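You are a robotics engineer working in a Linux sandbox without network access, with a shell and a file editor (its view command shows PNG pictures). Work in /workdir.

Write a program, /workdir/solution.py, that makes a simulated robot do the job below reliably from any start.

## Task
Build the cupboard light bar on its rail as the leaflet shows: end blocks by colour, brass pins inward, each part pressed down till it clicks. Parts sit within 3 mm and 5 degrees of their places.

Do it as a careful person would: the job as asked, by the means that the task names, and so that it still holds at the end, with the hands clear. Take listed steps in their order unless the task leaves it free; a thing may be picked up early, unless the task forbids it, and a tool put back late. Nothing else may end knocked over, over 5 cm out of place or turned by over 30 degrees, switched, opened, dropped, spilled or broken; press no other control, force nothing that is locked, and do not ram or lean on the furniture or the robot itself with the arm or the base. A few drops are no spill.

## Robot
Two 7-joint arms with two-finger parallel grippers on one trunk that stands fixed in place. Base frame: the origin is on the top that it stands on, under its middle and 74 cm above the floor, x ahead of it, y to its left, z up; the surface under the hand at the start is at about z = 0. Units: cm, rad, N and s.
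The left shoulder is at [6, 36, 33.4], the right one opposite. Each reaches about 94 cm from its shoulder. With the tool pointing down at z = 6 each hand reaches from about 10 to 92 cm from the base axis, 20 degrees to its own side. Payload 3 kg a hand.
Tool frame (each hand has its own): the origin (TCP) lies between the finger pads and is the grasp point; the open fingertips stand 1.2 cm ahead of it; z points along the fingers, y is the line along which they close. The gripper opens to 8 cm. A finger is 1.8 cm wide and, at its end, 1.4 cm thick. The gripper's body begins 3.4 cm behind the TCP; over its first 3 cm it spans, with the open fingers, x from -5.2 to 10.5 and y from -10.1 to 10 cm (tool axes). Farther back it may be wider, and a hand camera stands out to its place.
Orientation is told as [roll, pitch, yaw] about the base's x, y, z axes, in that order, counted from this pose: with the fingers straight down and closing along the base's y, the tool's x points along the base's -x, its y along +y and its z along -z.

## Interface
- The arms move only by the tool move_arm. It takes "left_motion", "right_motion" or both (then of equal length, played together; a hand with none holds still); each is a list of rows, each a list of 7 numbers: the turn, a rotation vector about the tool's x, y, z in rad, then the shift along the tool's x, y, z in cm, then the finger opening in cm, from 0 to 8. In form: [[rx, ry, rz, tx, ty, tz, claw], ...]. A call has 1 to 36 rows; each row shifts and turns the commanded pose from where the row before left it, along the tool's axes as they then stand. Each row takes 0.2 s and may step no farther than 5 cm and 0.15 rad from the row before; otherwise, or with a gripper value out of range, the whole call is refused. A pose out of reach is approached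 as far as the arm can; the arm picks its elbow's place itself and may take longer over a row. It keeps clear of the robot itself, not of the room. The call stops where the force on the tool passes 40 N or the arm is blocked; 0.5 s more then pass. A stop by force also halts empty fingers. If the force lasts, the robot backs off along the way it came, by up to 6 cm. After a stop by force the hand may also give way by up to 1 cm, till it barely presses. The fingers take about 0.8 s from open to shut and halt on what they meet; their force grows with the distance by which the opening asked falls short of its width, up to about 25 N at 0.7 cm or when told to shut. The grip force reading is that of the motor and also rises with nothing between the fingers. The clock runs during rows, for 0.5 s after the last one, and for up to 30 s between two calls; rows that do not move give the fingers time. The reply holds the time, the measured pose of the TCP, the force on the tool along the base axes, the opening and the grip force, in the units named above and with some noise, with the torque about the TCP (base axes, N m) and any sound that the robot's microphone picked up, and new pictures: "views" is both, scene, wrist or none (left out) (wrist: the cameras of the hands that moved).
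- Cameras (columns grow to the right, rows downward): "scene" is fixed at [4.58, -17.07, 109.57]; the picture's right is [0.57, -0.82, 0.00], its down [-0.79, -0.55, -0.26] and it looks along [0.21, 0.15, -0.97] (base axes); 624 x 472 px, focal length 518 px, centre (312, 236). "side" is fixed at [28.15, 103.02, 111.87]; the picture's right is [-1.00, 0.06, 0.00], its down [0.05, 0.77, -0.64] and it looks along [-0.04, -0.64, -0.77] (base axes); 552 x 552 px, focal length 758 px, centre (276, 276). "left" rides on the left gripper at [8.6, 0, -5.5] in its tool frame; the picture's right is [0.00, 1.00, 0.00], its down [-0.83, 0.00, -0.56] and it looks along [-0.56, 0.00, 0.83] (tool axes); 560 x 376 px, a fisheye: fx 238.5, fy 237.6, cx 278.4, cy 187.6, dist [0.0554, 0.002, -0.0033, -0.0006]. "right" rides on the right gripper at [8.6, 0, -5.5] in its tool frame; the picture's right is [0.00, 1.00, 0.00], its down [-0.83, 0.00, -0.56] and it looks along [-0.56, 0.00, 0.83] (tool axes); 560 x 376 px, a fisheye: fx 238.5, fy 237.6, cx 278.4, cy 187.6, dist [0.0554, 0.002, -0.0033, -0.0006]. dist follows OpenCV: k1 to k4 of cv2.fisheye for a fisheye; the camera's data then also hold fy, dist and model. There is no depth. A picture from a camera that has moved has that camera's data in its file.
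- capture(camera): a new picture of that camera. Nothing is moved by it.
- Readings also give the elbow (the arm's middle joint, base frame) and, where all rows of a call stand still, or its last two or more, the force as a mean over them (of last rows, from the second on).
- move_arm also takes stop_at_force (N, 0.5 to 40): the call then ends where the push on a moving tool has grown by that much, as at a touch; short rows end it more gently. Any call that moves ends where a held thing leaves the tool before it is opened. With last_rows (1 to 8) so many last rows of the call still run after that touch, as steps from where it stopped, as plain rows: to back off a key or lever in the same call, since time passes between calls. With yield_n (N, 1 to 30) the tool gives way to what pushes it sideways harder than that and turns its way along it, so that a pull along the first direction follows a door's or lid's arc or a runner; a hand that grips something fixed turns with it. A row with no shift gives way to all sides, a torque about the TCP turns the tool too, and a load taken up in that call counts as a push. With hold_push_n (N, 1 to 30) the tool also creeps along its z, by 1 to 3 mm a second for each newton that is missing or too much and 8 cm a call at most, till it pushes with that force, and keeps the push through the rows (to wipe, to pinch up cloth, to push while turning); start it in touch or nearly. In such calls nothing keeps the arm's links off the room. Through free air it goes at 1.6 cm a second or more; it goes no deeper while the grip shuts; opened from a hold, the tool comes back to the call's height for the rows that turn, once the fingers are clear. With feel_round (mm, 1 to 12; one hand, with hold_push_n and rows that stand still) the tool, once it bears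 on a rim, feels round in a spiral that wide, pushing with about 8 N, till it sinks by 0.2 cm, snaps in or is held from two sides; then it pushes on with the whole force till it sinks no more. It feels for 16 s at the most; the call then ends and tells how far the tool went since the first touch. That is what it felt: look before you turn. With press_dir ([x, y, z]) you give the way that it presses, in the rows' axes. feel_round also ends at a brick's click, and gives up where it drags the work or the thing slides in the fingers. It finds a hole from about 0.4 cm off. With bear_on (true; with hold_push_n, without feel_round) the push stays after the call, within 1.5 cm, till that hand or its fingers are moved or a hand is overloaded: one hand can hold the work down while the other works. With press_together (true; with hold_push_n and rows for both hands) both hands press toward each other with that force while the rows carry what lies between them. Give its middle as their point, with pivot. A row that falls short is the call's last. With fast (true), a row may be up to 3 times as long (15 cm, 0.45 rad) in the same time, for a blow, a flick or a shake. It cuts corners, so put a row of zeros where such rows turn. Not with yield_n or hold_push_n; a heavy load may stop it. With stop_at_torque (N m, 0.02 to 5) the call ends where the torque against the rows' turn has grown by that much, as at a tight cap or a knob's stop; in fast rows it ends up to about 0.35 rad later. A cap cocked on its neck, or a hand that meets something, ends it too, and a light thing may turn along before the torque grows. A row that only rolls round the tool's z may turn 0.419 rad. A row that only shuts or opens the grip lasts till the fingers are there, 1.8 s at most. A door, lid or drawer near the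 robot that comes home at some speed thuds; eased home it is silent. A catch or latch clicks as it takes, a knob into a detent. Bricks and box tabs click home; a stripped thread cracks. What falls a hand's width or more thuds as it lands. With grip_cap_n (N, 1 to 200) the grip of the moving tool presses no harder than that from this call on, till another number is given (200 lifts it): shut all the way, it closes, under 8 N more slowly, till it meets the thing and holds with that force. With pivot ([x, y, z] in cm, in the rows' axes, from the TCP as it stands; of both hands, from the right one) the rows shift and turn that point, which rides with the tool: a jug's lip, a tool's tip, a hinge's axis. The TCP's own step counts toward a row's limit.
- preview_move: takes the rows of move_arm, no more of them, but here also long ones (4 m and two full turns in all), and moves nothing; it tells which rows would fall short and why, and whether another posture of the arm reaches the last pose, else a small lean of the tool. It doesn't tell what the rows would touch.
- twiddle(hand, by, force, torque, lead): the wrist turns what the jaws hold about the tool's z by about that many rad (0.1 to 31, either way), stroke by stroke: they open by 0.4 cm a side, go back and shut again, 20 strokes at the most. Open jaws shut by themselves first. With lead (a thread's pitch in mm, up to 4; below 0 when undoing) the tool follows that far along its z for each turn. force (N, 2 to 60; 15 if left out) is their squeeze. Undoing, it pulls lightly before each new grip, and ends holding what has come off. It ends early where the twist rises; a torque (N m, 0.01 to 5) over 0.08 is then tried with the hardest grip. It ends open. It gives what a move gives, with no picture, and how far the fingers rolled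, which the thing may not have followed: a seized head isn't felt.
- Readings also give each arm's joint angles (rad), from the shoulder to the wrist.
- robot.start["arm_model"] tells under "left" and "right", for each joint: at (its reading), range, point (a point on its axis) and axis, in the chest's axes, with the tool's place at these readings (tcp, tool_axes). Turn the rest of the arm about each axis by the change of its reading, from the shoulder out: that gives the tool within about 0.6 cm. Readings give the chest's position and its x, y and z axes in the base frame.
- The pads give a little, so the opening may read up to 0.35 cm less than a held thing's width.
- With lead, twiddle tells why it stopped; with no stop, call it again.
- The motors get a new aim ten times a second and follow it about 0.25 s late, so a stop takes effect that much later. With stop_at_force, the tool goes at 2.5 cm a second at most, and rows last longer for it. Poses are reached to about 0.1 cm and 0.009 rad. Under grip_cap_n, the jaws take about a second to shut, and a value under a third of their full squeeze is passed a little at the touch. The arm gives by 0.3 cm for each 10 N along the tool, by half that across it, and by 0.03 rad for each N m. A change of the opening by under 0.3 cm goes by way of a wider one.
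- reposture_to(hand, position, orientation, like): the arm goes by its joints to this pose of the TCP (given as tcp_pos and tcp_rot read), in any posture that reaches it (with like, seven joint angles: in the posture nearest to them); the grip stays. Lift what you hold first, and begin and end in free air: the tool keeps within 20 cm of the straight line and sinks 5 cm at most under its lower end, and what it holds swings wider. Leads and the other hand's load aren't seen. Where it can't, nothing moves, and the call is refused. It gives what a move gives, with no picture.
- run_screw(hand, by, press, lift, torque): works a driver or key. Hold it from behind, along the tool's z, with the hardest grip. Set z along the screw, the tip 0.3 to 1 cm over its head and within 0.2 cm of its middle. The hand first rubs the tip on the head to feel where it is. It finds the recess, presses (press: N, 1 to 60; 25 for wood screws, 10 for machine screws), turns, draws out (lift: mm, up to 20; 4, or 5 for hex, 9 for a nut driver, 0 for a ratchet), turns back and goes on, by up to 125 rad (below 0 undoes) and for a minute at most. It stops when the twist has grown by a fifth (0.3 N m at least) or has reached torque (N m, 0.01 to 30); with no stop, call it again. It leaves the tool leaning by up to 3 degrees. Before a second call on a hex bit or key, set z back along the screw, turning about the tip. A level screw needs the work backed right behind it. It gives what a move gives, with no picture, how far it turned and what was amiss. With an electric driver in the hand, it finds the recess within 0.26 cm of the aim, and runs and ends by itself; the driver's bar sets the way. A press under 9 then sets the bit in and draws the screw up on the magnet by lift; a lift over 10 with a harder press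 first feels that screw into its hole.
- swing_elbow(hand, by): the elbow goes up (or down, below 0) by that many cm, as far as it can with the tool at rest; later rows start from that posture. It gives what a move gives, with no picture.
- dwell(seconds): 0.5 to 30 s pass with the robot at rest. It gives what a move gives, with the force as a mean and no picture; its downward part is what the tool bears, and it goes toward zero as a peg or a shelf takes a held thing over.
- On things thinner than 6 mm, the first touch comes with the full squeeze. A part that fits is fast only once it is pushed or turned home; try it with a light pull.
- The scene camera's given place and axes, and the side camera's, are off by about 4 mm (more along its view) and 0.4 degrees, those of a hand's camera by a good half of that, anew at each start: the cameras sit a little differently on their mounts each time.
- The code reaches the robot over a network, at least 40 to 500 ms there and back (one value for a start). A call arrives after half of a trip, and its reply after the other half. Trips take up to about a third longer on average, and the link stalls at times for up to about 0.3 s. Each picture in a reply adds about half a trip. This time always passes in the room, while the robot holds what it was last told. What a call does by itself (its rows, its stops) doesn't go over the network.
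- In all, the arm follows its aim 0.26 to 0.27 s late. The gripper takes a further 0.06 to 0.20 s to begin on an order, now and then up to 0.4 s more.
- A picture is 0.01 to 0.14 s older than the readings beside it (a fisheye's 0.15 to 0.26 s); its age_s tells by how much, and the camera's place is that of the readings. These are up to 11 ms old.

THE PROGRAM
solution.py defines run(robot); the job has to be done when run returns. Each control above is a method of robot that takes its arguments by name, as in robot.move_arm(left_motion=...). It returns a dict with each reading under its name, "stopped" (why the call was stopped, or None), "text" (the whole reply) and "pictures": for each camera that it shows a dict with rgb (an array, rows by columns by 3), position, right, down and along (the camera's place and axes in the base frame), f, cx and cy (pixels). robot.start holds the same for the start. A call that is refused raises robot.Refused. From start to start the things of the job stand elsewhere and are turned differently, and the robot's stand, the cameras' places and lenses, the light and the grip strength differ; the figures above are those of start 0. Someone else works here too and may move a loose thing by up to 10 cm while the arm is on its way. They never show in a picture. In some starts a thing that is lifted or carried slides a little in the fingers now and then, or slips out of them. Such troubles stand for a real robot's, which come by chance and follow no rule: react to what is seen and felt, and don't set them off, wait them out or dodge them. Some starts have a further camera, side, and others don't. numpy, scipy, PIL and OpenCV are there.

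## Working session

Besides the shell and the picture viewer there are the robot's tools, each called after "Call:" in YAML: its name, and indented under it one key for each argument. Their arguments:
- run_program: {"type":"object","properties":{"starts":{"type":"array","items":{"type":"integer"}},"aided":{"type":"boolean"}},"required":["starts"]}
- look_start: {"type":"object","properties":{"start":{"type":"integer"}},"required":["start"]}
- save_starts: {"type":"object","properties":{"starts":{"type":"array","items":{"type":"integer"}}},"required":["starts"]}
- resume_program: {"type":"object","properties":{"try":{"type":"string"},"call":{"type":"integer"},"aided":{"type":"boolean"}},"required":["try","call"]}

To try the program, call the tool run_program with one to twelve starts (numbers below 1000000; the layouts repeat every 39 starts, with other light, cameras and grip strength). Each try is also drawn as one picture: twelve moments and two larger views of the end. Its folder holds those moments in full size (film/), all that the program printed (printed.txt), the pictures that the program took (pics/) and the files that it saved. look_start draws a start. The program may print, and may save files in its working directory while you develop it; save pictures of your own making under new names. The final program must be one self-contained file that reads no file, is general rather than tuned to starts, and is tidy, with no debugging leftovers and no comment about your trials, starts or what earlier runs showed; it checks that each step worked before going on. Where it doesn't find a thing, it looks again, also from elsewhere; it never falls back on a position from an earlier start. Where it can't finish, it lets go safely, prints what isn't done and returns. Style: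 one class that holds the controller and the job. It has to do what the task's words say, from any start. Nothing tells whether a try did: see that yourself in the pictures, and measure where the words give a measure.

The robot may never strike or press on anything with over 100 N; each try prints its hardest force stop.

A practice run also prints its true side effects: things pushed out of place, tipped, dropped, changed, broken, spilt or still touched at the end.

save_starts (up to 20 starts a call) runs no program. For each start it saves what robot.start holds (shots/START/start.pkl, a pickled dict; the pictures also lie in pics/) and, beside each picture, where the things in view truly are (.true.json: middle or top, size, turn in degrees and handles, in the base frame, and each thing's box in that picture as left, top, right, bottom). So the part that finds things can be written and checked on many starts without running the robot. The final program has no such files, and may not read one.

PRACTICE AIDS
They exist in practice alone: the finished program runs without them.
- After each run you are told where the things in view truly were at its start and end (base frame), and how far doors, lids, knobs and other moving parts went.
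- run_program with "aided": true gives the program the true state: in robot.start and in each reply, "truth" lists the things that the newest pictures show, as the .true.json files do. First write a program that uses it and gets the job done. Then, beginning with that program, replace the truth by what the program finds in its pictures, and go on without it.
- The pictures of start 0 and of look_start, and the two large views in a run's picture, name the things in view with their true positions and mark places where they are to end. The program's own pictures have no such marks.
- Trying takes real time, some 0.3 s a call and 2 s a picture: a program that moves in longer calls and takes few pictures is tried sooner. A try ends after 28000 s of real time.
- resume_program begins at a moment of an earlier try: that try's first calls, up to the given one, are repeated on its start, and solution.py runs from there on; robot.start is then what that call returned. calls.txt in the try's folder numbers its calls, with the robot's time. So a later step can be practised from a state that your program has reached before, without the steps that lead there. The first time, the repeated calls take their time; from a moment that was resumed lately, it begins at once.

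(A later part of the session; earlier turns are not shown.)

Call:
run_program:
  starts: [1058,1059,1060,1061,1062,1063,1064,1065,1066,1067]

```text
start 1058: the program ran to its end; ended at 1284 s after 692 calls; force stops 0; side effects: none; picture: runs/057_start1058/film.png
truly, at the start (base frame, cm): light rail middle [28.5, 5.5, 0.6], turned -90.0 degrees; lamp module middle [39.3, 22.0, 1.1], turned 16.0 degrees; lamp module middle [36.2, 7.3, 1.1], turned -87.0 degrees; lamp module middle [16.7, 4.4, 1.1], turned -170.0 degrees; lamp module middle [34.6, -11.4, 1.1], turned -82.0 degrees; power block middle [41.9, 34.8, 1.1], turned -55.0 degrees; sensor block middle [19.0, -21.8, 1.1], turned 125.0 degrees; link piece middle [36.0, 40.4, 0.7], turned 60.0 degrees; link piece middle [11.3, 25.1, 0.7], turned -157.0 degrees; link piece middle [56.1, -24.7, 0.7], turned -142.0 degrees; link piece middle [37.6, -22.2, 0.7], turned -64.0 degrees; link piece middle [17.2, 12.1, 0.7], turned 152.0 degrees; opal cover middle [56.0, 33.1, 1.2], turned -2.0 degrees; opal cover middle [43.4, 10.5, 1.2], turned -112.0 degrees; opal cover middle [45.6, -0.5, 1.2], turned -97.0 degrees; opal cover middle [44.0, -9.4, 1.2], turned 11.0 degrees
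truly, at the end (base frame, cm): light rail middle [28.6, 5.2, 0.6], turned -90.0 degrees; lamp module middle [28.6, 20.2, 1.6], turned 90.0 degrees; lamp module middle [28.6, 0.2, 1.6], turned -90.0 degrees; lamp module middle [28.6, 10.2, 1.6], turned 90.0 degrees; lamp module middle [28.6, -9.8, 1.6], turned -90.0 degrees; power block middle [28.6, 27.3, 1.6], turned -90.0 degrees; sensor block middle [28.6, -16.9, 1.6], turned -90.0 degrees; link piece middle [28.6, 25.2, 2.6], turned 90.0 degrees; link piece middle [28.6, 15.2, 2.6], turned -90.0 degrees; link piece middle [28.6, -4.8, 2.6], turned -90.0 degrees; link piece middle [28.6, -14.8, 2.6], turned -90.0 degrees; link piece middle [28.6, 5.2, 2.6], turned 91.0 degrees; opal cover middle [28.6, 20.2, 1.7], turned 90.0 degrees; opal cover middle [28.6, 10.2, 1.7], turned -90.0 degrees; opal cover middle [28.6, 0.2, 1.7], turned -90.0 degrees; opal cover middle [28.6, -9.8, 1.7], turned 90.0 degrees
Setback: the sensor block is not where it was.
The cover did not click in at 5 cm along the rail.
The cover did not click in at -5 cm along the rail.
The cover did not click in at -15 cm along the rail.
The light bar is built.

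start 1059: the program ran to its end; ended at 1188 s after 615 calls; force stops 0; side effects: none; picture: runs/057_start1059/film.png
truly, at the start (base frame, cm): light rail middle [27.7, 53.8, 0.6], turned -90.0 degrees; lamp module middle [34.9, 70.7, 1.1], turned -75.0 degrees; lamp module middle [8.2, 78.7, 1.1], turned 9.0 degrees; lamp module middle [37.4, 51.6, 1.1], turned 71.0 degrees; lamp module middle [36.0, 36.9, 1.1], turned -110.0 degrees; power block middle [49.1, 83.0, 1.1], turned 62.0 degrees; sensor block middle [39.0, 28.0, 1.1], turned 12.0 degrees; link piece middle [37.6, 84.2, 0.7], turned -165.0 degrees; link piece middle [20.2, 72.9, 0.7], turned -13.0 degrees; link piece middle [43.3, 42.3, 0.7], turned -83.0 degrees; link piece middle [46.5, 50.7, 0.7], turned -167.0 degrees; link piece middle [34.9, 61.3, 0.7], turned -27.0 degrees; opal cover middle [44.8, 63.7, 1.2], turned 124.0 degrees; opal cover middle [20.0, 84.7, 1.2], turned -120.0 degrees; opal cover middle [13.6, 58.8, 1.2], turned 130.0 degrees; opal cover middle [52.8, 25.1, 1.2], turned 25.0 degrees
truly, at the end (base frame, cm): light rail middle [27.6, 54.0, 0.6], turned -90.0 degrees; lamp module middle [27.6, 69.0, 1.6], turned -90.0 degrees; lamp module middle [27.7, 39.0, 1.6], turned -90.0 degrees; lamp module middle [27.6, 59.0, 1.6], turned 90.0 degrees; lamp module middle [27.7, 49.0, 1.6], turned -89.0 degrees; power block middle [27.5, 76.1, 1.6], turned -90.0 degrees; sensor block middle [27.8, 31.9, 1.6], turned -90.0 degrees; link piece middle [27.6, 54.0, 2.6], turned -89.0 degrees; link piece middle [27.5, 74.0, 2.6], turned -90.0 degrees; link piece middle [27.7, 44.0, 2.6], turned -90.0 degrees; link piece middle [27.7, 34.0, 2.6], turned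 90.0 degrees; link piece middle [27.6, 64.0, 2.6], turned -89.0 degrees; opal cover middle [27.6, 69.0, 1.7], turned 90.0 degrees; opal cover middle [27.6, 59.0, 1.7], turned 90.0 degrees; opal cover middle [27.7, 49.0, 1.7], turned 91.0 degrees; opal cover middle [27.7, 39.0, 1.7], turned 90.0 degrees
Setback: the link is not where it was.
The link did not click in at 10 cm along the rail.
Setback: the link did not click in.
The cover did not click in at -15 cm along the rail.
The light bar is built.

start 1060: the program ran to its end; ended at 1209 s after 666 calls; force stops 0; side effects: none; picture: runs/057_start1060/film.png
truly, at the start (base frame, cm): light rail middle [28.5, 5.5, 0.6], turned -90.0 degrees; lamp module middle [43.7, 38.5, 1.1], turned 86.0 degrees; lamp module middle [9.7, 19.5, 1.1], turned -154.0 degrees; lamp module middle [22.4, 0.6, 1.1], turned 86.0 degrees; lamp module middle [35.2, -2.9, 1.1], turned -103.0 degrees; power block middle [36.2, 33.0, 1.1], turned -1.0 degrees; sensor block middle [31.5, -25.6, 1.1], turned -79.0 degrees; link piece middle [37.2, 43.9, 0.7], turned 103.0 degrees; link piece middle [45.3, 12.2, 0.7], turned 164.0 degrees; link piece middle [41.6, -23.2, 0.7], turned -123.0 degrees; link piece middle [46.2, -16.6, 0.7], turned -140.0 degrees; link piece middle [32.0, 41.8, 0.7], turned -104.0 degrees; opal cover middle [27.3, 35.4, 1.2], turned 14.0 degrees; opal cover middle [43.4, 0.8, 1.2], turned -87.0 degrees; opal cover middle [38.6, 13.9, 1.2], turned -70.0 degrees; opal cover middle [37.4, -13.5, 1.2], turned -28.0 degrees
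truly, at the end (base frame, cm): light rail middle [28.7, 5.6, 0.6], turned -90.0 degrees; lamp module middle [28.7, 10.6, 1.6], turned 90.0 degrees; lamp module middle [28.6, 20.6, 1.6], turned -90.0 degrees; lamp module middle [28.7, 0.6, 1.6], turned 90.0 degrees; lamp module middle [28.7, -9.4, 1.6], turned -90.0 degrees; power block middle [28.6, 27.7, 1.6], turned -90.0 degrees; sensor block middle [28.8, -16.5, 1.6], turned -90.0 degrees; link piece middle [28.6, 25.6, 2.6], turned 90.0 degrees; link piece middle [28.7, 5.6, 2.6], turned 90.0 degrees; link piece middle [28.7, -14.4, 2.6], turned -90.0 degrees; link piece middle [28.7, -4.4, 2.6], turned -90.0 degrees; link piece middle [28.7, 15.6, 2.6], turned -90.0 degrees; opal cover middle [28.6, 20.6, 1.7], turned -90.0 degrees; opal cover middle [28.7, 10.6, 1.7], turned -90.0 degrees; opal cover middle [28.7, 0.6, 1.7], turned -90.0 degrees; opal cover middle [28.7, -9.4, 1.7], turned -90.0 degrees
The light bar is built.

start 1061: the program ran to its end; ended at 2592 s after 1272 calls; force stops 0; side effects: none; picture: runs/057_start1061/film.png
truly, at the start (base frame, cm): light rail middle [28.5, 5.5, 0.6], turned -90.0 degrees; lamp module middle [8.6, 20.6, 1.1], turned 41.0 degrees; lamp module middle [42.7, 13.9, 1.1], turned 169.0 degrees; lamp module middle [37.8, 2.9, 1.1], turned -110.0 degrees; lamp module middle [19.8, 1.9, 1.1], turned -75.0 degrees; power block middle [43.3, 28.9, 1.1], turned -99.0 degrees; sensor block middle [35.7, -23.9, 1.1], turned 40.0 degrees; link piece middle [48.4, 6.3, 0.7], turned 72.0 degrees; link piece middle [21.4, 33.0, 0.7], turned -180.0 degrees; link piece middle [16.2, -8.8, 0.7], turned 56.0 degrees; link piece middle [40.4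, -15.5, 0.7], turned 69.0 degrees; link piece middle [18.3, 10.3, 0.7], turned 19.0 degrees; opal cover middle [55.5, 40.1, 1.2], turned 150.0 degrees; opal cover middle [41.5, 37.1, 1.2], turned -125.0 degrees; opal cover middle [51.3, -21.0, 1.2], turned 162.0 degrees; opal cover middle [46.5, -7.7, 1.2], turned -111.0 degrees
truly, at the end (base frame, cm): light rail middle [28.5, 5.3, 0.6], turned -90.0 degrees; lamp module middle [-2.4, 17.7, 1.1], turned 40.0 degrees; lamp module middle [28.5, 10.3, 1.6], turned -90.0 degrees; lamp module middle [28.5, -9.7, 1.6], turned -90.0 degrees; lamp module middle [28.5, 0.3, 1.6], turned -90.0 degrees; power block middle [43.3, 28.9, 1.1], turned -99.0 degrees; sensor block middle [35.7, -23.9, 1.1], turned 40.0 degrees; link piece middle [48.4, 6.3, 0.7], turned 72.0 degrees; link piece middle [21.4, 33.0, 0.7], turned -180.0 degrees; link piece middle [16.2, -8.8, 0.7], turned 56.0 degrees; link piece middle [40.4, -15.5, 0.7], turned 69.0 degrees; link piece middle [18.3, 10.3, 0.7], turned 19.0 degrees; opal cover middle [55.5, 40.1, 1.2], turned 150.0 degrees; opal cover middle [41.5, 37.1, 1.2], turned -125.0 degrees; opal cover middle [51.3, -21.0, 1.2], turned 162.0 degrees; opal cover middle [46.5, -7.7, 1.2], turned -111.0 degrees
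Setback: the lamp was not felt.
Setback: the lamp is not where it was.
Setback: no lamp lies ready.
Setback: the lamp is not where it was.
Setback: the lamp is not where it was.
Setback: no lamp lies ready.
Setback: the lamp is not where it was.
Setback: no lamp lies ready.
Setback: no lamp lies ready.
Setback: no lamp lies ready.
Setback: no lamp lies ready.
Setback: the lamp is not where it was.
Setback: the lamp is not where it was.
Setback: no lamp lies ready.
Setback: no lamp lies ready.
Setback: the lamp is not where it was.
Setback: no lamp lies ready.
Setback: no lamp lies ready.
Setback: no lamp lies ready.
Setback: there is no way to the next part.
Setback: there is no way to the next part.
Setback: no lamp lies ready.
Not done: a lamp is not mounted; a power block is not mounted; a sensor block is not mounted; a link is not mounted; a link is not mounted; a link is not mounted; a link is not mounted; a link is not mounted; a cover is not mounted; a cover is not mounted; a cover is not mounted; a cover is not mounted.

start 1062: the program ran to its end; ended at 1225 s after 618 calls; force stops 0; side effects: none; picture: runs/057_start1062/film.png
truly, at the start (base frame, cm): light rail middle [29.1, 45.5, 0.6], turned -88.0 degrees; lamp module middle [17.1, 51.3, 1.1], turned 94.0 degrees; lamp module middle [36.2, 57.2, 1.1], turned -94.0 degrees; lamp module middle [37.2, 38.4, 1.1], turned 81.0 degrees; lamp module middle [38.3, 25.2, 1.1], turned 54.0 degrees; power block middle [41.7, 66.2, 1.1], turned -27.0 degrees; sensor block middle [44.5, 16.2, 1.1], turned -65.0 degrees; link piece middle [29.6, 74.1, 0.7], turned -4.0 degrees; link piece middle [14.9, 73.6, 0.7], turned -67.0 degrees; link piece middle [46.7, 34.5, 0.7], turned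 -12.0 degrees; link piece middle [30.3, 14.4, 0.7], turned 73.0 degrees; link piece middle [50.9, 78.1, 0.7], turned 13.0 degrees; opal cover middle [14.6, 65.4, 1.2], turned -31.0 degrees; opal cover middle [42.7, 72.2, 1.2], turned 7.0 degrees; opal cover middle [42.9, 49.2, 1.2], turned 117.0 degrees; opal cover middle [56.0, 14.9, 1.2], turned -130.0 degrees
truly, at the end (base frame, cm): light rail middle [29.3, 45.4, 0.6], turned -87.0 degrees; lamp module middle [30.0, 30.5, 1.6], turned 93.0 degrees; lamp module middle [28.6, 60.4, 1.6], turned -87.0 degrees; lamp module middle [29.1, 50.4, 1.6], turned 93.0 degrees; lamp module middle [29.6, 40.4, 1.6], turned 93.0 degrees; power block middle [28.3, 67.5, 1.6], turned -87.0 degrees; sensor block middle [30.3, 23.4, 1.6], turned -88.0 degrees; link piece middle [29.3, 45.4, 2.6], turned -87.0 degrees; link piece middle [28.4, 65.4, 2.6], turned -87.0 degrees; link piece middle [28.9, 55.4, 2.6], turned 93.0 degrees; link piece middle [30.2, 25.5, 2.6], turned 93.0 degrees; link piece middle [29.8, 35.4, 2.6], turned -87.0 degrees; opal cover middle [28.6, 60.4, 1.7], turned -87.0 degrees; opal cover middle [29.1, 50.4, 1.7], turned -87.0 degrees; opal cover middle [29.6, 40.4, 1.7], turned 93.0 degrees; opal cover middle [30.0, 30.5, 1.7], turned 93.0 degrees
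The cover did not click in at -15 cm along the rail.
Setback: the cover is not where it was.
The cover did not click in at -15 cm along the rail.
Setback: the cover is not where it was.
The light bar is built.

start 1063: the program ran to its end; ended at 1166 s after 710 calls; force stops 0; side effects: none; picture: runs/057_start1063/film.png
truly, at the start (base frame, cm): light rail middle [28.8, 19.4, 0.6], turned -88.0 degrees; lamp module middle [17.2, 44.6, 1.1], turned -40.0 degrees; lamp module middle [39.8, 28.7, 1.1], turned -25.0 degrees; lamp module middle [45.2, 14.7, 1.1], turned -140.0 degrees; lamp module middle [37.9, 3.8, 1.1], turned 97.0 degrees; power block middle [38.7, 35.9, 1.1], turned -174.0 degrees; sensor block middle [39.4, -14.3, 1.1], turned -70.0 degrees; link piece middle [44.7, 35.2, 0.7], turned -75.0 degrees; link piece middle [11.8, 24.3, 0.7], turned -118.0 degrees; link piece middle [40.4, -6.5, 0.7], turned -57.0 degrees; link piece middle [12.0, 10.8, 0.7], turned -10.0 degrees; link piece middle [18.1, 19.6, 0.7], turned -151.0 degrees; opal cover middle [55.5, 38.8, 1.2], turned 96.0 degrees; opal cover middle [46.1, 43.0, 1.2], turned -15.0 degrees; opal cover middle [13.7, -2.6, 1.2], turned 17.0 degrees; opal cover middle [46.5, 0.5, 1.2], turned -66.0 degrees
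truly, at the end (base frame, cm): light rail middle [29.0, 19.0, 0.6], turned -88.0 degrees; lamp module middle [28.5, 34.0, 1.6], turned -89.0 degrees; lamp module middle [28.8, 24.0, 1.6], turned 91.0 degrees; lamp module middle [29.1, 14.0, 1.6], turned -88.0 degrees; lamp module middle [29.4, 4.0, 1.6], turned 92.0 degrees; power block middle [28.3, 41.1, 1.6], turned -88.0 degrees; sensor block middle [29.6, -3.1, 1.6], turned -89.0 degrees; link piece middle [29.2, 9.0, 2.6], turned 91.0 degrees; link piece middle [28.4, 39.0, 2.6], turned -88.0 degrees; link piece middle [29.5, -1.0, 2.6], turned -88.0 degrees; link piece middle [29.0, 19.0, 2.6], turned -89.0 degrees; link piece middle [28.7, 29.0, 2.6], turned -89.0 degrees; opal cover middle [28.5, 34.0, 1.7], turned -88.0 degrees; opal cover middle [28.8, 24.0, 1.7], turned 91.0 degrees; opal cover middle [29.1, 14.0, 1.7], turned 92.0 degrees; opal cover middle [29.4, 4.0, 1.7], turned -88.0 degrees
Setback: the lamp is not in the hand.
The cover did not click in at 15 cm along the rail.
The cover did not click in at 15 cm along the rail.
The light bar is built.

start 1064: the program ran to its end; ended at 998 s after 606 calls; force stops 0; side effects: none; picture: runs/057_start1064/film.png
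truly, at the start (base frame, cm): light rail middle [30.2, 7.9, 0.6], turned -92.0 degrees; lamp module middle [38.9, 28.1, 1.1], turned -72.0 degrees; lamp module middle [36.6, 11.2, 1.1], turned -93.0 degrees; lamp module middle [36.5, -1.1, 1.1], turned -90.0 degrees; lamp module middle [17.5, 6.9, 1.1], turned -33.0 degrees; power block middle [36.4, 39.5, 1.1], turned 161.0 degrees; sensor block middle [42.9, -23.3, 1.1], turned 167.0 degrees; link piece middle [44.4, 6.4, 0.7], turned 169.0 degrees; link piece middle [51.3, 43.8, 0.7], turned -11.0 degrees; link piece middle [50.9, -22.7, 0.7], turned 136.0 degrees; link piece middle [40.8, -7.8, 0.7], turned 131.0 degrees; link piece middle [16.6, 17.4, 0.7], turned -133.0 degrees; opal cover middle [55.3, 33.4, 1.2], turned -52.0 degrees; opal cover middle [44.8, 17.9, 1.2], turned 177.0 degrees; opal cover middle [46.9, -0.3, 1.2], turned -103.0 degrees; opal cover middle [42.7, -15.7, 1.2], turned -22.0 degrees
truly, at the end (base frame, cm): light rail middle [30.0, 7.9, 0.6], turned -92.0 degrees; lamp module middle [30.6, 22.9, 1.6], turned -92.0 degrees; lamp module middle [29.8, 2.9, 1.6], turned -92.0 degrees; lamp module middle [29.4, -7.1, 1.6], turned -92.0 degrees; lamp module middle [30.2, 12.9, 1.6], turned -92.0 degrees; power block middle [30.9, 30.0, 1.6], turned -92.0 degrees; sensor block middle [29.1, -14.2, 1.6], turned -92.0 degrees; link piece middle [30.0, 7.9, 2.6], turned 87.0 degrees; link piece middle [30.8, 27.9, 2.6], turned 87.0 degrees; link piece middle [29.2, -12.1, 2.6], turned 88.0 degrees; link piece middle [29.6, -2.1, 2.6], turned 88.0 degrees; link piece middle [30.4, 17.9, 2.6], turned -92.0 degrees; opal cover middle [30.6, 22.9, 1.7], turned -92.0 degrees; opal cover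 middle [30.2, 12.9, 1.7], turned 88.0 degrees; opal cover middle [29.8, 2.9, 1.7], turned -92.0 degrees; opal cover middle [29.4, -7.1, 1.7], turned -92.0 degrees
The cover did not click in at 5 cm along the rail.
The cover did not click in at 5 cm along the rail.
The light bar is built.

start 1065: the program ran to its end; ended at 1159 s after 683 calls; force stops 0; side effects: none; picture: runs/057_start1065/film.png
truly, at the start (base frame, cm): light rail middle [27.6, 11.8, 0.6], turned 89.0 degrees; lamp module middle [46.4, 34.2, 1.1], turned -71.0 degrees; lamp module middle [35.4, 13.8, 1.1], turned 110.0 degrees; lamp module middle [40.2, -1.5, 1.1], turned 19.0 degrees; lamp module middle [11.5, 2.9, 1.1], turned 84.0 degrees; power block middle [37.9, 38.3, 1.1], turned -30.0 degrees; sensor block middle [34.5, -9.9, 1.1], turned -88.0 degrees; link piece middle [34.7, 24.8, 0.7], turned -178.0 degrees; link piece middle [35.2, 31.2, 0.7], turned -96.0 degrees; link piece middle [42.9, -12.2, 0.7], turned -68.0 degrees; link piece middle [17.0, 6.9, 0.7], turned 63.0 degrees; link piece middle [40.3, 28.7, 0.7], turned -9.0 degrees; opal cover middle [42.2, 20.2, 1.2], turned -96.0 degrees; opal cover middle [43.4, 8.4, 1.2], turned -98.0 degrees; opal cover middle [15.1, 14.1, 1.2], turned 167.0 degrees; opal cover middle [34.3, -21.3, 1.2], turned 83.0 degrees
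truly, at the end (base frame, cm): light rail middle [27.0, 12.2, 0.6], turned 89.0 degrees; lamp module middle [27.0, 17.2, 1.6], turned -91.0 degrees; lamp module middle [26.9, 7.2, 1.6], turned 89.0 degrees; lamp module middle [26.8, -2.8, 1.6], turned 89.0 degrees; lamp module middle [27.2, 27.2, 1.6], turned 89.0 degrees; power block middle [26.6, -9.9, 1.6], turned 89.0 degrees; sensor block middle [27.3, 34.3, 1.6], turned 89.0 degrees; link piece middle [27.0, 12.2, 2.6], turned -91.0 degrees; link piece middle [27.1, 22.2, 2.6], turned -91.0 degrees; link piece middle [26.7, -7.8, 2.6], turned -91.0 degrees; link piece middle [26.8, 2.2, 2.6], turned 89.0 degrees; link piece middle [27.3, 32.2, 2.6], turned 89.0 degrees; opal cover middle [26.8, -2.8, 1.7], turned -91.0 degrees; opal cover middle [26.9, 7.2, 1.7], turned -91.0 degrees; opal cover middle [27.0, 17.2, 1.7], turned 90.0 degrees; opal cover middle [27.2, 27.2, 1.7], turned 89.0 degrees
The cover did not click in at -15 cm along the rail.
The cover did not click in at -5 cm along the rail.
The cover did not click in at 5 cm along the rail.
The cover did not click in at -5 cm along the rail.
The light bar is built.

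start 1066: the program ran to its end; ended at 638 s after 428 calls; force stops 0; side effects: none; picture: runs/057_start1066/film.png
truly, at the start (base frame, cm): light rail middle [29.9, 9.3, 0.6], turned -91.0 degrees; lamp module middle [46.9, 20.6, 1.1], turned 90.0 degrees; lamp module middle [38.5, 15.3, 1.1], turned 108.0 degrees; lamp module middle [36.9, 1.3, 1.1], turned -90.0 degrees; lamp module middle [36.2, -14.7, 1.1], turned -88.0 degrees; power block middle [38.8, 37.4, 1.1], turned 108.0 degrees; sensor block middle [28.9, -21.7, 1.1], turned -114.0 degrees; link piece middle [9.4, 20.1, 0.7], turned -12.0 degrees; link piece middle [37.2, 30.5, 0.7], turned 74.0 degrees; link piece middle [42.4, -18.7, 0.7], turned 77.0 degrees; link piece middle [42.3, -26.1, 0.7], turned 76.0 degrees; link piece middle [22.2, 8.5, 0.7], turned 101.0 degrees; opal cover middle [20.0, 26.2, 1.2], turned 87.0 degrees; opal cover middle [9.6, 7.7, 1.2], turned 7.0 degrees; opal cover middle [43.3, -1.3, 1.2], turned -86.0 degrees; opal cover middle [43.5, -11.0, 1.2], turned -64.0 degrees
truly, at the end (base frame, cm): light rail middle [30.0, 8.8, 0.6], turned -91.0 degrees; lamp module middle [30.2, 23.8, 1.6], turned 89.0 degrees; lamp module middle [29.9, 3.8, 1.6], turned 89.0 degrees; lamp module middle [29.7, -6.2, 1.6], turned -91.0 degrees; lamp module middle [30.0, 13.8, 1.6], turned -91.0 degrees; power block middle [30.3, 30.9, 1.6], turned -91.0 degrees; sensor block middle [29.6, -13.3, 1.6], turned -91.0 degrees; link piece middle [30.1, 18.8, 2.6], turned -91.0 degrees; link piece middle [30.3, 28.8, 2.6], turned 89.0 degrees; link piece middle [29.8, -1.2, 2.6], turned 89.0 degrees; link piece middle [29.6, -11.2, 2.6], turned 89.0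 degrees; link piece middle [30.0, 8.8, 2.6], turned 90.0 degrees; opal cover middle [30.2, 23.8, 1.7], turned 89.0 degrees; opal cover middle [30.0, 13.8, 1.7], turned -91.0 degrees; opal cover middle [29.9, 3.8, 1.7], turned -91.0 degrees; opal cover middle [29.7, -6.2, 1.7], turned -91.0 degrees
The light bar is built.

start 1067: the program ran to its end; ended at 1632 s after 817 calls; force stops 0; side effects: none; picture: runs/057_start1067/film.png
truly, at the start (base frame, cm): light rail middle [29.3, 18.5, 0.6], turned -89.0 degrees; lamp module middle [18.0, 35.1, 1.1], turned 70.0 degrees; lamp module middle [38.9, 22.8, 1.1], turned -89.0 degrees; lamp module middle [17.6, 17.9, 1.1], turned -60.0 degrees; lamp module middle [36.5, 2.3, 1.1], turned -88.0 degrees; power block middle [36.8, 44.4, 1.1], turned -120.0 degrees; sensor block middle [40.4, -8.9, 1.1], turned 17.0 degrees; link piece middle [20.9, 47.5, 0.7], turned 3.0 degrees; link piece middle [51.5, 41.5, 0.7], turned -6.0 degrees; link piece middle [18.2, 9.2, 0.7], turned -81.0 degrees; link piece middle [16.6, -12.0, 0.7], turned -149.0 degrees; link piece middle [48.5, 46.1, 0.7], turned -120.0 degrees; opal cover middle [38.3, 32.8, 1.2], turned 168.0 degrees; opal cover middle [42.3, 44.7, 1.2], turned 90.0 degrees; opal cover middle [41.3, 11.0, 1.2], turned 179.0 degrees; opal cover middle [44.8, 1.8, 1.2], turned -117.0 degrees
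truly, at the end (base frame, cm): light rail middle [29.3, 18.5, 0.6], turned -89.0 degrees; lamp module middle [29.0, 33.5, 1.6], turned 91.0 degrees; lamp module middle [29.5, 3.5, 1.6], turned -89.0 degrees; lamp module middle [29.4, 13.5, 1.6], turned -89.0 degrees; lamp module middle [29.2, 23.5, 1.6], turned -89.0 degrees; power block middle [28.9, 40.6, 1.6], turned -89.0 degrees; sensor block middle [29.6, -3.6, 1.6], turned -89.0 degrees; link piece middle [29.0, 38.5, 2.6], turned -89.0 degrees; link piece middle [29.6, -1.5, 2.6], turned -89.0 degrees; link piece middle [29.4, 8.5, 2.6], turned -89.0 degrees; link piece middle [29.1, 28.5, 2.6], turned -89.0 degrees; link piece middle [29.3, 18.5, 2.6], turned -89.0 degrees; opal cover middle [29.0, 33.5, 1.7], turned 91.0 degrees; opal cover middle [29.2, 23.5, 1.7], turned 91.0 degrees; opal cover middle [29.4, 13.5, 1.7], turned -89.0 degrees; opal cover middle [29.5, 3.5, 1.7], turned -89.0 degrees
Setback: the lamp is not in the hand.
Setback: the link did not get there.
The cover did not click in at 15 cm along the rail.
The cover did not click in at 15 cm along the rail.
The cover did not click in at 15 cm along the rail.
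The light bar is built.
```

View /workdir/runs/057_start1061/film.png

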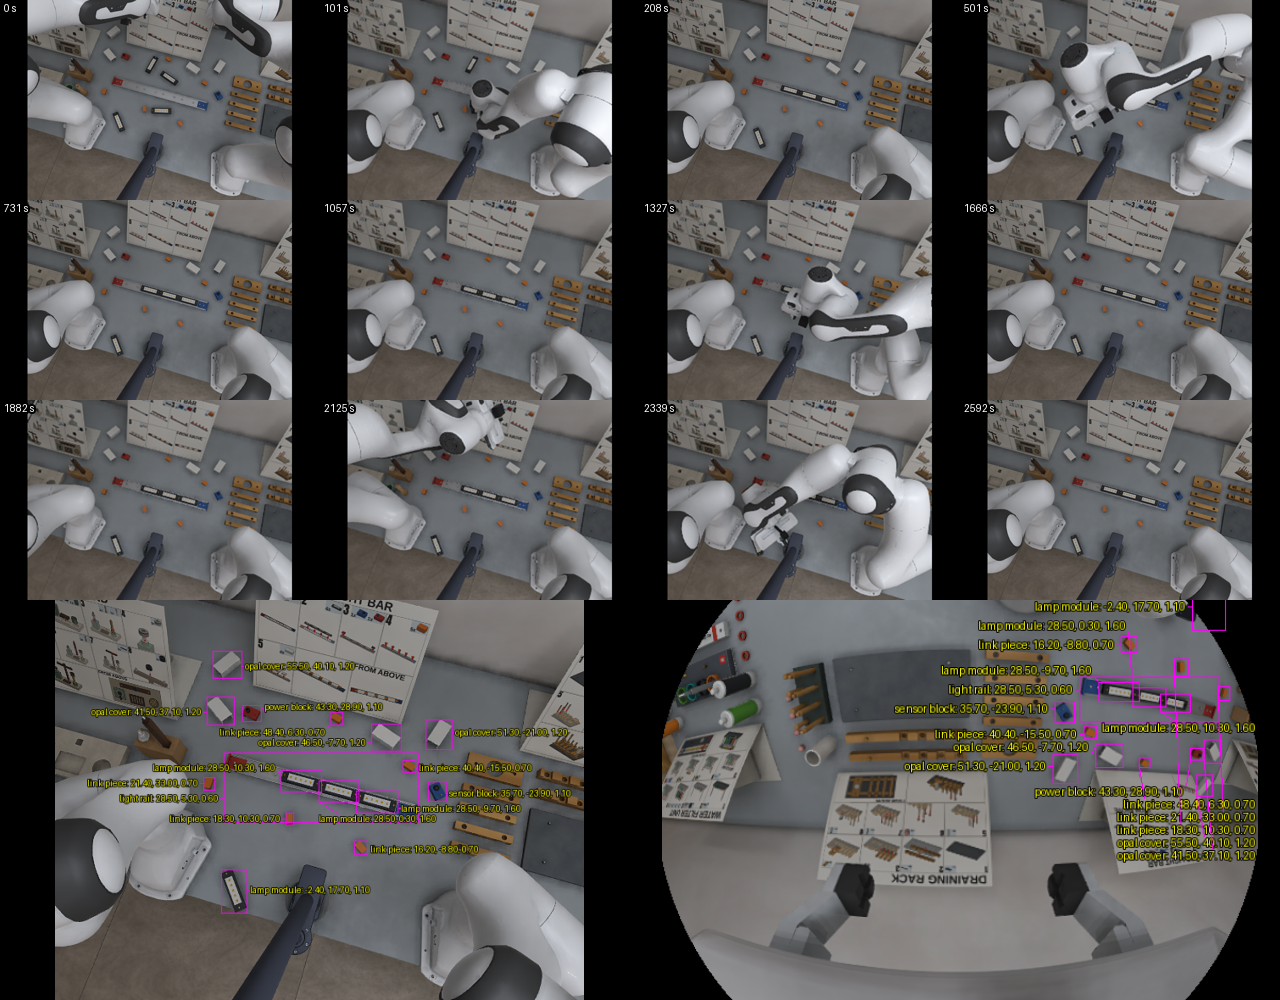

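```bash
cd /workdir/runs/057_start1061; ls; ls pics | wc -l; head -c 1500 calls.txt; echo; grep -n "" calls.txt | awk 'NR>100 && NR<260' | cut -c1-130
```

```text
calls.txt
film
film.png
pics
printed.txt
solution.py
808
1 1.2 s move_arm
2 3.2 s reposture_to
3 4.6 s move_arm
4 7.0 s reposture_to
5 7.2 s capture
6 7.6 s capture
7 8.0 s capture
8 11.3 s reposture_to
9 11.5 s capture
10 15.7 s reposture_to
11 15.9 s capture
12 17.1 s move_arm
13 22.1 s reposture_to
14 22.4 s capture
15 24.8 s reposture_to
16 25.2 s capture
17 29.1 s reposture_to
18 29.4 s preview_move
19 30.3 s move_arm
20 30.5 s capture
21 33.5 s reposture_to
22 33.7 s capture
23 38.4 s reposture_to
24 41.8 s reposture_to
25 42.0 s capture
26 43.9 s reposture_to
27 44.1 s capture
28 47.8 s reposture_to
29 48.0 s capture
30 50.0 s reposture_to
31 50.2 s capture
32 53.4 s reposture_to
33 53.6 s capture
34 59.5 s move_arm
35 64.1 s reposture_to
36 64.3 s preview_move
37 65.9 s move_arm
38 66.1 s preview_move
39 66.3 s capture
40 68.0 s move_arm
41 69.0 s reposture_to
42 71.0 s move_arm
43 71.9 s reposture_to
44 73.3 s move_arm
45 74.6 s move_arm
46 78.2 s move_arm
47 82.0 s move_arm
48 82.2 s capture
49 83.5 s reposture_to
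50 86.2 s move_arm
51 87.2 s move_arm
52 87.4 s capture
53 88.6 s reposture_to
54 91.5 s move_arm
55 92.9 s move_arm
56 94.7 s move_arm
57 97.5 s move_arm
58 99.1 s reposture_to
59 99.4 s preview_move
60 100.9 s move_arm
61 102.1 s move_arm
62 102.3 s preview_move
63 102.5 s capture
64 104.3 s move_arm
65 105.2 s reposture_to
66 107.2 s move_arm
67 108.2 s reposture_to
68 109.5 s move_arm
69 110.9 s move_arm
70 114.5 s move_arm
71 118.2 s move_arm
72 118.5 s capture
73 119.7 s reposture_to
74 122.5 s move_arm
75
101:101 162.8 s reposture_to
102:102 166.3 s move_arm
103:103 167.6 s move_arm
104:104 169.4 s move_arm
105:105 177.5 s move_arm
106:106 180.3 s move_arm
107:107 182.6 s reposture_to
108:108 184.0 s reposture_to
109:109 184.2 s preview_move
110:110 185.2 s move_arm
111:111 185.4 s preview_move
112:112 187.0 s move_arm
113:113 187.2 s capture
114:114 188.9 s move_arm
115:115 190.7 s move_arm
116:116 195.0 s move_arm
117:117 196.6 s move_arm
118:118 197.6 s reposture_to
119:119 198.8 s move_arm
120:120 201.2 s reposture_to
121:121 204.1 s reposture_to
122:122 205.6 s reposture_to
123:123 207.4 s move_arm
124:124 207.6 s capture
125:125 208.0 s capture
126:126 208.4 s capture
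127:127 211.9 s reposture_to
128:128 212.1 s capture
129:129 216.3 s reposture_to
130:130 216.5 s capture
131:131 221.8 s reposture_to
132:132 222.1 s capture
133:133 224.4 s reposture_to
134:134 224.6 s capture
135:135 228.5 s reposture_to
136:136 228.8 s capture
137:137 231.0 s reposture_to
138:138 231.2 s capture
139:139 235.1 s reposture_to
140:140 238.5 s reposture_to
141:141 238.8 s capture
142:142 240.5 s reposture_to
143:143 240.8 s capture
144:144 244.4 s reposture_to
145:145 244.7 s capture
146:146 246.6 s reposture_to
147:147 246.9 s capture
148:148 250.0 s reposture_to
149:149 250.2 s capture
150:150 267.2 s reposture_to
151:151 268.8 s move_arm
152:152 272.6 s reposture_to
153:153 274.9 s reposture_to
154:154 276.2 s reposture_to
155:155 276.7 s preview_move
156:156 280.1 s reposture_to
157:157 282.8 s reposture_to
158:158 284.5 s reposture_to
159:159 286.0 s move_arm
160:160 287.8 s move_arm
161:161 292.6 s move_arm
162:162 296.4 s move_arm
163:163 300.1 s reposture_to
164:164 302.4 s reposture_to
165:165 304.2 s reposture_to
166:166 306.3 s reposture_to
167:167 306.5 s preview_move
168:168 308.1 s move_arm
169:169 308.3 s capture
170:170 310.0 s move_arm
171:171 311.8 s move_arm
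172:172 315.2 s move_arm
173:173 317.9 s move_arm
174:174 319.5 s move_arm
175:175 321.0 s move_arm
176:176 322.6 s move_arm
177:177 324.1 s move_arm
178:178 326.5 s move_arm
179:179 328.4 s move_arm
180:180 329.4 s preview_move
181:181 330.4 s reposture_to
182:182 332.4 s move_arm
183:183 332.6 s capture
184:184 333.0 s capture
185:185 333.4 s capture
186:186 342.3 s reposture_to
187:187 342.5 s capture
188:188 344.4 s reposture_to
189:189 344.7 s capture
190:190 348.5 s reposture_to
191:191 348.7 s capture
192:192 350.7 s reposture_to
193:193 350.9 s capture
194:194 354.1 s reposture_to
195:195 354.3 s capture
196:196 363.2 s reposture_to
197:197 363.5 s capture
198:198 367.9 s reposture_to
199:199 369.9 s reposture_to
200:200 372.6 s reposture_to
201:201 375.7 s reposture_to
202:202 377.3 s reposture_to
203:203 379.2 s move_arm
204:204 379.5 s capture
205:205 391.2 s move_arm
206:206 400.0 s reposture_to
207:207 402.2 s reposture_to
208:208 402.4 s preview_move
209:209 402.7 s preview_move
210:210 404.4 s move_arm
211:211 406.1 s move_arm
212:212 406.4 s capture
213:213 408.3 s move_arm
214:214 410.1 s move_arm
215:215 415.9 s reposture_to
216:216 419.1 s reposture_to
217:217 420.1 s reposture_to
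218:218 420.3 s capture
219:219 420.7 s capture
220:220 421.1 s capture
221:221 424.6 s reposture_to
222:222 426.5 s move_arm
223:223 426.7 s capture
224:224 431.4 s reposture_to
225:225 431.7 s capture
226:226 437.0 s reposture_to
227:227 437.2 s capture
228:228 439.8 s reposture_to
229:229 440.0 s capture
230:230 444.0 s reposture_to
231:231 444.2 s capture
232:232 446.4 s reposture_to
233:233 446.6 s capture
234:234 450.4 s reposture_to
235:235 453.9 s reposture_to
236:236 454.1 s capture
237:237 456.2 s reposture_to
238:238 456.4 s capture
239:239 459.6 s reposture_to
240:240 459.8 s capture
241:241 461.8 s reposture_to
242:242 462.0 s capture
243:243 465.2 s reposture_to
244:244 465.4 s capture
245:245 475.6 s reposture_to
246:246 478.8 s reposture_to
247:247 479.0 s capture
248:248 481.3 s reposture_to
249:249 483.5 s reposture_to
250:250 485.4 s reposture_to
251:251 489.9 s reposture_to
252:252 492.3 s reposture_to
253:253 492.5 s capture
254:254 495.7 s reposture_to
255:255 498.9 s reposture_to
256:256 500.9 s reposture_to
257:257 501.1 s preview_move
258:258 502.6 s move_arm
259:259 502.8 s capture
```

```bash
cd /workdir/dev; cat dbg.py; cat replay.py; cat twhy.py; cat show.sh
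```

```text
import pickle as _pk, time as _time
np.set_printoptions(suppress=True, precision=2, linewidth=200)
_N = [0]
def _rv(T): return np.degrees(Rotation.from_matrix(T[:3, :3]).as_rotvec())
def _keep(m, name, views, **more):
    _N[0] += 1
    out = [dict(cam=v.camera, frame=v.frame, read=v.read, pic=dict(v.pic, rgb=cv2.imencode('.png', v.pic['rgb'])[1])) for v in views]
    state = {k: getattr(m, k) for k in ('rail', 'loose', 'lost', 'seated', 'mounts', 'wall', 'table_hues')}
    _pk.dump(dict(start={k: v for k, v in m.robot.start.items() if k != 'pictures'}, views=out, state=state, **more), open(f'{_N[0]:03d}_{name}.pkl', 'wb'))
    return _N[0]
_view_of = LightBar.view_of
def _vo(self, camera, picture):
    v = _view_of(self, camera, picture); v.pic = picture
    v.read = {k: x for k, x in self.reply.items() if k not in ('pictures', 'text')}
    return v
LightBar.view_of = _vo
def _log(*a):
    with open('log.txt', 'a') as f: print(*a, file=f)
def debug(m, what, *a):
    t = m.reply['time']
    if isinstance(what, dict):
        if what.get('stopped') and 'as much as was asked' not in what['stopped'] or 'out of reach' in what['text'] or what.get('heard') not in (None, 'snap'):
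            _log(f'  {t:.0f} REPLY', [l[:160] for l in what['text'].split('\n') if not l.startswith(('left_', 'right_', 'chest', 'time', 'head', 'truth', 'left joints', 'right joints'))])
            if 'its limit' in str(what.get('stopped')) or 'blocked' in str(what.get('stopped')):
                _log('    STOP in', [f'{f.name}:{f.lineno}' for f in __import__('traceback').extract_stack()[-8:-2]], what['stopped'], m.busy and (m.tool(m.busy)[:3, 3], what[m.busy + '_force'], what[m.busy + '_opening']))
        elif what.get('heard'): _log(f'  {t:.0f} heard', what['heard'])
    elif what == 'survey':
        _log(f'{t:.0f} survey #{_keep(m, "survey", a[0])} views {len(a[0])} loose {len(m.loose)} lost {len(m.lost)} seated {len(m.seated)} wall {m.wall} rail', m.rail.pose[:2, 3], '%.1f' % np.degrees(heading(m.rail.pose)), 'sup %.2f' % m.rail.support, 'goal', m.rail_goal is not None, 'cpu %.0f' % _time.process_time())
    elif what == 'plan':
        p = a[0]; g = np.linalg.inv(p.thing.pose) @ p.pick @ DOWN
        _log(f'{t:.0f}', ('MOUNT', 'LAY', 'SLIDE')[p.purpose], p.thing.kind, p.thing.pose[:2, 3].round(1), '->', (p.drop @ p.held)[:3, 3].round(1), '' if lies_flat(p.thing) else 'up %s -> %s' % (p.thing.pose[2, :3], (p.drop @ p.held)[2, :3]), p.hand, 'cost %.1f' % p.cost, 'grip', g[:3, 3].round(1), lean_of(p.pick)[:2].round(2), lean_of(p.drop)[:2].round(2), 'q', p.posture.round(1))
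    elif what == 'preview':
        if 'fall short' in a[0]: _log(f'  {t:.0f} PREVIEW', a[0][:420].replace('\n', ' / '))
    elif what == 'way':
        if not a[2]: _log(f'  {t:.0f} NO WAY', a[0], m.joints(a[0]).tolist(), a[1].round(3).tolist())
    elif what == 'swung':
        h, q0, q1 = a
        if m.reply['stopped'] or abs(m.joints(h) - q1).max() > 0.7: _log(f'  {t:.0f} SWUNG', h, q0, '->', q1, 'got', m.joints(h), 'gaps', [g.min().round(1) for g in m.gaps(h, np.linspace(q0, q1, 60), m.opening[h])], 'here', m.gaps(h, m.joints(h)[None], m.opening[h]))
    elif what == 'sits':
        v, p = a; D = np.linalg.inv(m.rail.pose @ p.place) @ p.pose
        _log(f'  {t:.0f} sits #{_keep(m, "sits", [v], thing=p)}', p.kind, p.place[0, 3], 'sup %.2f ev %d' % (p.support, p.evidence), D[:3, 3], 'rail %.2f' % m.rail.support)
    elif what == 'pre':
        v, w, before = a; D = np.linalg.inv(before) @ w.pose
        _log(f'  pre #{_keep(m, "pre", [v], thing=w, before=before)} sup %.2f' % w.support, D[:2, 3], '%.1f' % _rv(D)[2])
    elif what == 'measure':
        p, v, fits, part = a; L = max(fits[1:], key=lambda f: f[0]); D = np.linalg.inv(m.rail.pose) @ fits[0][2]
        _log(f'  meas #{_keep(m, "meas", [v], thing=part, held=p.held, mount=m.mounts[p.hand], rail0=m.rail.pose, fits=fits)} rail %.2f' % fits[0][1], D[:2, 3], '%.2f' % _rv(D)[2], '| firm %.2f' % fits[0][0], fits[0][3][:2, 3], '| loose %.2f' % L[0], L[3][[0, 2], 3], '%.1f' % _rv(L[3])[1], 'LOOSE' * int(L[0] > fits[0][0]), 'op', m.reply[p.hand + '_opening'])
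    elif what in ('lower', 'before', 'press'):
        p, seat, x = a; T = m.tool(p.hand); e = (T - seat)[:3, 3] @ m.rail.pose[:3, :3]
        if what != 'lower' or not x: _log(f'  {what}', x, e, 'CLICK' * m.clicked, m.reply[p.hand + '_force'])
    elif what == 'tumbled':
        v, best, spot = a
        _log(f'  {t:.0f} tumbled #{_keep(m, "tumb", v, thing=best, spot=spot)}', best.kind, 'views', len(v), 'spot', spot, 'middle', middle(best), 'up', best.pose[2, :3], 'yaw %.0f' % np.degrees(heading(best.pose)), 'sup %.2f ev %d' % (best.support, best.evidence))
    elif what == 'round':
        _log(f'  {t:.0f} looked round #{_keep(m, "round", m.views + m.extra_views)}', np.array(a), len(m.extra_views))
    elif what == 'seated':
        _log(f'  {t:.0f} SEATED', a[0].thing.kind, len(m.seated), '' if m.clicks == len(m.seated) else f'CLICKS {m.clicks}')
    elif what == 'setback':
        if not isinstance(a[0], RuntimeError): _log(__import__('traceback').format_exc())
        _log(f'  {t:.0f} SETBACK', a[0], m.busy, m.busy and (m.tool(m.busy)[:3, 3], m.reply[m.busy + '_opening']))
    else:
        _log(f'  {t:.0f}', str(what)[:300])
import sys,time,pickle,glob,copy; sys.path.insert(0,'/workdir/dev')
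from job import *; import util
from tclose import draw
np.set_printoptions(suppress=True,precision=2,linewidth=170)
def rv(T): return np.degrees(Rotation.from_matrix(T[:3,:3]).as_rotvec())
def load(run,n=None):
    f=run if n is None else glob.glob(f'/workdir/runs/{run}/{n:03d}_*.pkl')[0]
    d=pickle.load(open(f,'rb')); m=Job(SimpleNamespace(start=d['start'])); vars(m).update(d['state']); V=[]
    for v in d['views']:
        m.reply=v['read']; V.append(m.view_of(v['cam'],dict(v['pic'],rgb=cv2.imdecode(v['pic']['rgb'],1))))
    m.aim={h:m.tool(h) for h in HANDS}
    return m,V,d
if __name__=='__main__':
    ims=[]
    for a in sys.argv[2:]:
        m,V,d=load(sys.argv[1],int(a)); t=d['thing']
        S=4; im=draw(m,V[0],[m.rail,t] if t is not m.rail else [t],S); c=(m.project(V[0],t.pose[None,:3,3])[0]*S).astype(int)
        ims.append(np.pad(im,((400,400),(400,400),(0,0)))[c[1]+400-260:c[1]+400+260,c[0]+400-230:c[0]+400+230])
    util.sheet(ims,4,'a.png')
from replay import *
from tplan import show
def ready(run,n):
    import os
    f=f'/tmp/map_{run}_{n}.pkl'; m,V,d=load(run,n)
    if not os.path.exists(f):
        m.map_room(V,m.loose); pickle.dump((m.field,m.corner),open(f,'wb'))
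    m.field,m.corner=pickle.load(open(f,'rb')); m.first_field=m.field
    for p in m.loose: vars(p).setdefault('detours',[]); vars(p).setdefault('refusals',[])
    return m
def hmap(m,x0,x1,y0,y1,s=1.):
    H=(m.field<=0).sum(2)*CELL; ys=np.arange(y0,y1,s); print('   ',''.join('%3d'%y for y in ys))
    for x in np.arange(x0,x1,s):
        print('%3d'%x,''.join('%3d'%v if v else '  .' for v in H[int(x/CELL),((ys-m.corner[1])/CELL).astype(int)]))
def why(m,xy):
    p=min(m.loose,key=lambda p:np.linalg.norm(p.pose[:2,3]-xy))
    print(p.kind,p.pose[:2,3],np.degrees(heading(p.pose)).round(),'wall',m.wall)
    for name,(tools,op,w,price) in (('pinch',m.pinches(p,True)),('poke',m.pokes(p))):
        room,body=m.hand_gaps(tools,op); st=m.stance_cost(tools,op,m.things(p)); ok=np.isfinite(st)
        print('  ',name,len(tools),'room ok',(room>.3).sum(),'body ok',(body>.1).sum(),'best body %.1f'%body.max(),'both',((room>.3)&(body>.1)).sum(),'best min %.1f'%np.minimum(room,body).max(),'stance ok',ok.sum(),end=' ')
        if ok.any():
            for h in HANDS:
                q,good=m.postures(h,tools[ok]); r,b=m.gaps(h,q,4,with_hand=False); c=m.reach_cost(h,tools[ok])
                print('|',h,'ik',good.sum(),'room',(good&(r>.2)).sum(),'body',(good&(b>-.3)).sum(),'best %.1f'%(c+st[ok]+price[ok]).min(),end=' ')
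        print()
    t=time.time()
    for x in islice(m.detour_plans([p]),3): show(x,t)
    return p
if __name__=='__main__':
    m=ready(sys.argv[1],int(sys.argv[2])); xy=np.array(sys.argv[3:5],float); why(m,xy)
    if len(sys.argv)>5: hmap(m,max(0,xy[0]-14),xy[0]+26,xy[1]-16,xy[1]+26,1.5)
#!/bin/bash
# brief log of a run: show.sh 032 [start]
for d in /workdir/runs/$1_start${2:-*}; do echo "== $(basename $d): $(tail -1 $d/printed.txt | cut -c1-150)"; grep -v "^  pre \|^  meas \|heard snap\|^  before\|press 12 .*CLICK\|SEATED [a-z ]* [0-9]* $\|MOUNT .*cost [0-9]\.[0-9] " $d/log.txt | cut -c1-${W:-170}; done
```

```bash
cd /workdir; md5sum solution.py /tmp/solution_final_057.py; cd runs/057_start1061; ls pics | grep png | sed -n 20,75p | tr '\n' ' '; echo; cat pics/$(ls pics | grep json | sed -n 30p)
```

```text
78c6e88ce22457217202e58a93c240c5  solution.py
78c6e88ce22457217202e58a93c240c5  /tmp/solution_final_057.py
059_right.png 064_right.png 078_right.png 089_right.png 094_right.png 1001_left.png 1003_left.png 1005_left.png 1007_left.png 1009_left.png 1012_right.png 1014_right.png 1016_right.png 1018_right.png 1020_right.png 1027_right.png 1036_right.png 1043_left.png 1047_scene.png 1048_left.png 1049_right.png 1051_left.png 1053_left.png 1055_left.png 1057_left.png 1059_left.png 1061_left.png 1064_right.png 1066_right.png 1068_right.png 1070_right.png 1072_right.png 1076_right.png 107_right.png 1082_right.png 1089_left.png 1095_left.png 1101_scene.png 1102_left.png 1103_right.png 1105_left.png 1107_left.png 1109_left.png 1111_left.png 1113_left.png 1115_left.png 1118_right.png 1120_right.png 1122_right.png 1124_right.png 1126_right.png 1129_right.png 1135_right.png 1141_right.png 1146_scene.png 1147_left.png 
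{"position": [19.71, -7.16, 35.83], "right": [0.002, 1.0, -0.0002], "down": [0.5823, -0.001, 0.813], "along": [0.813, -0.0018, -0.5823], "f": 238.5, "cx": 278.4, "cy": 187.6, "fy": 237.6, "dist": [0.0554, 0.002, -0.0033, -0.0006], "model": "fisheye", "age_s": 0.212}
```

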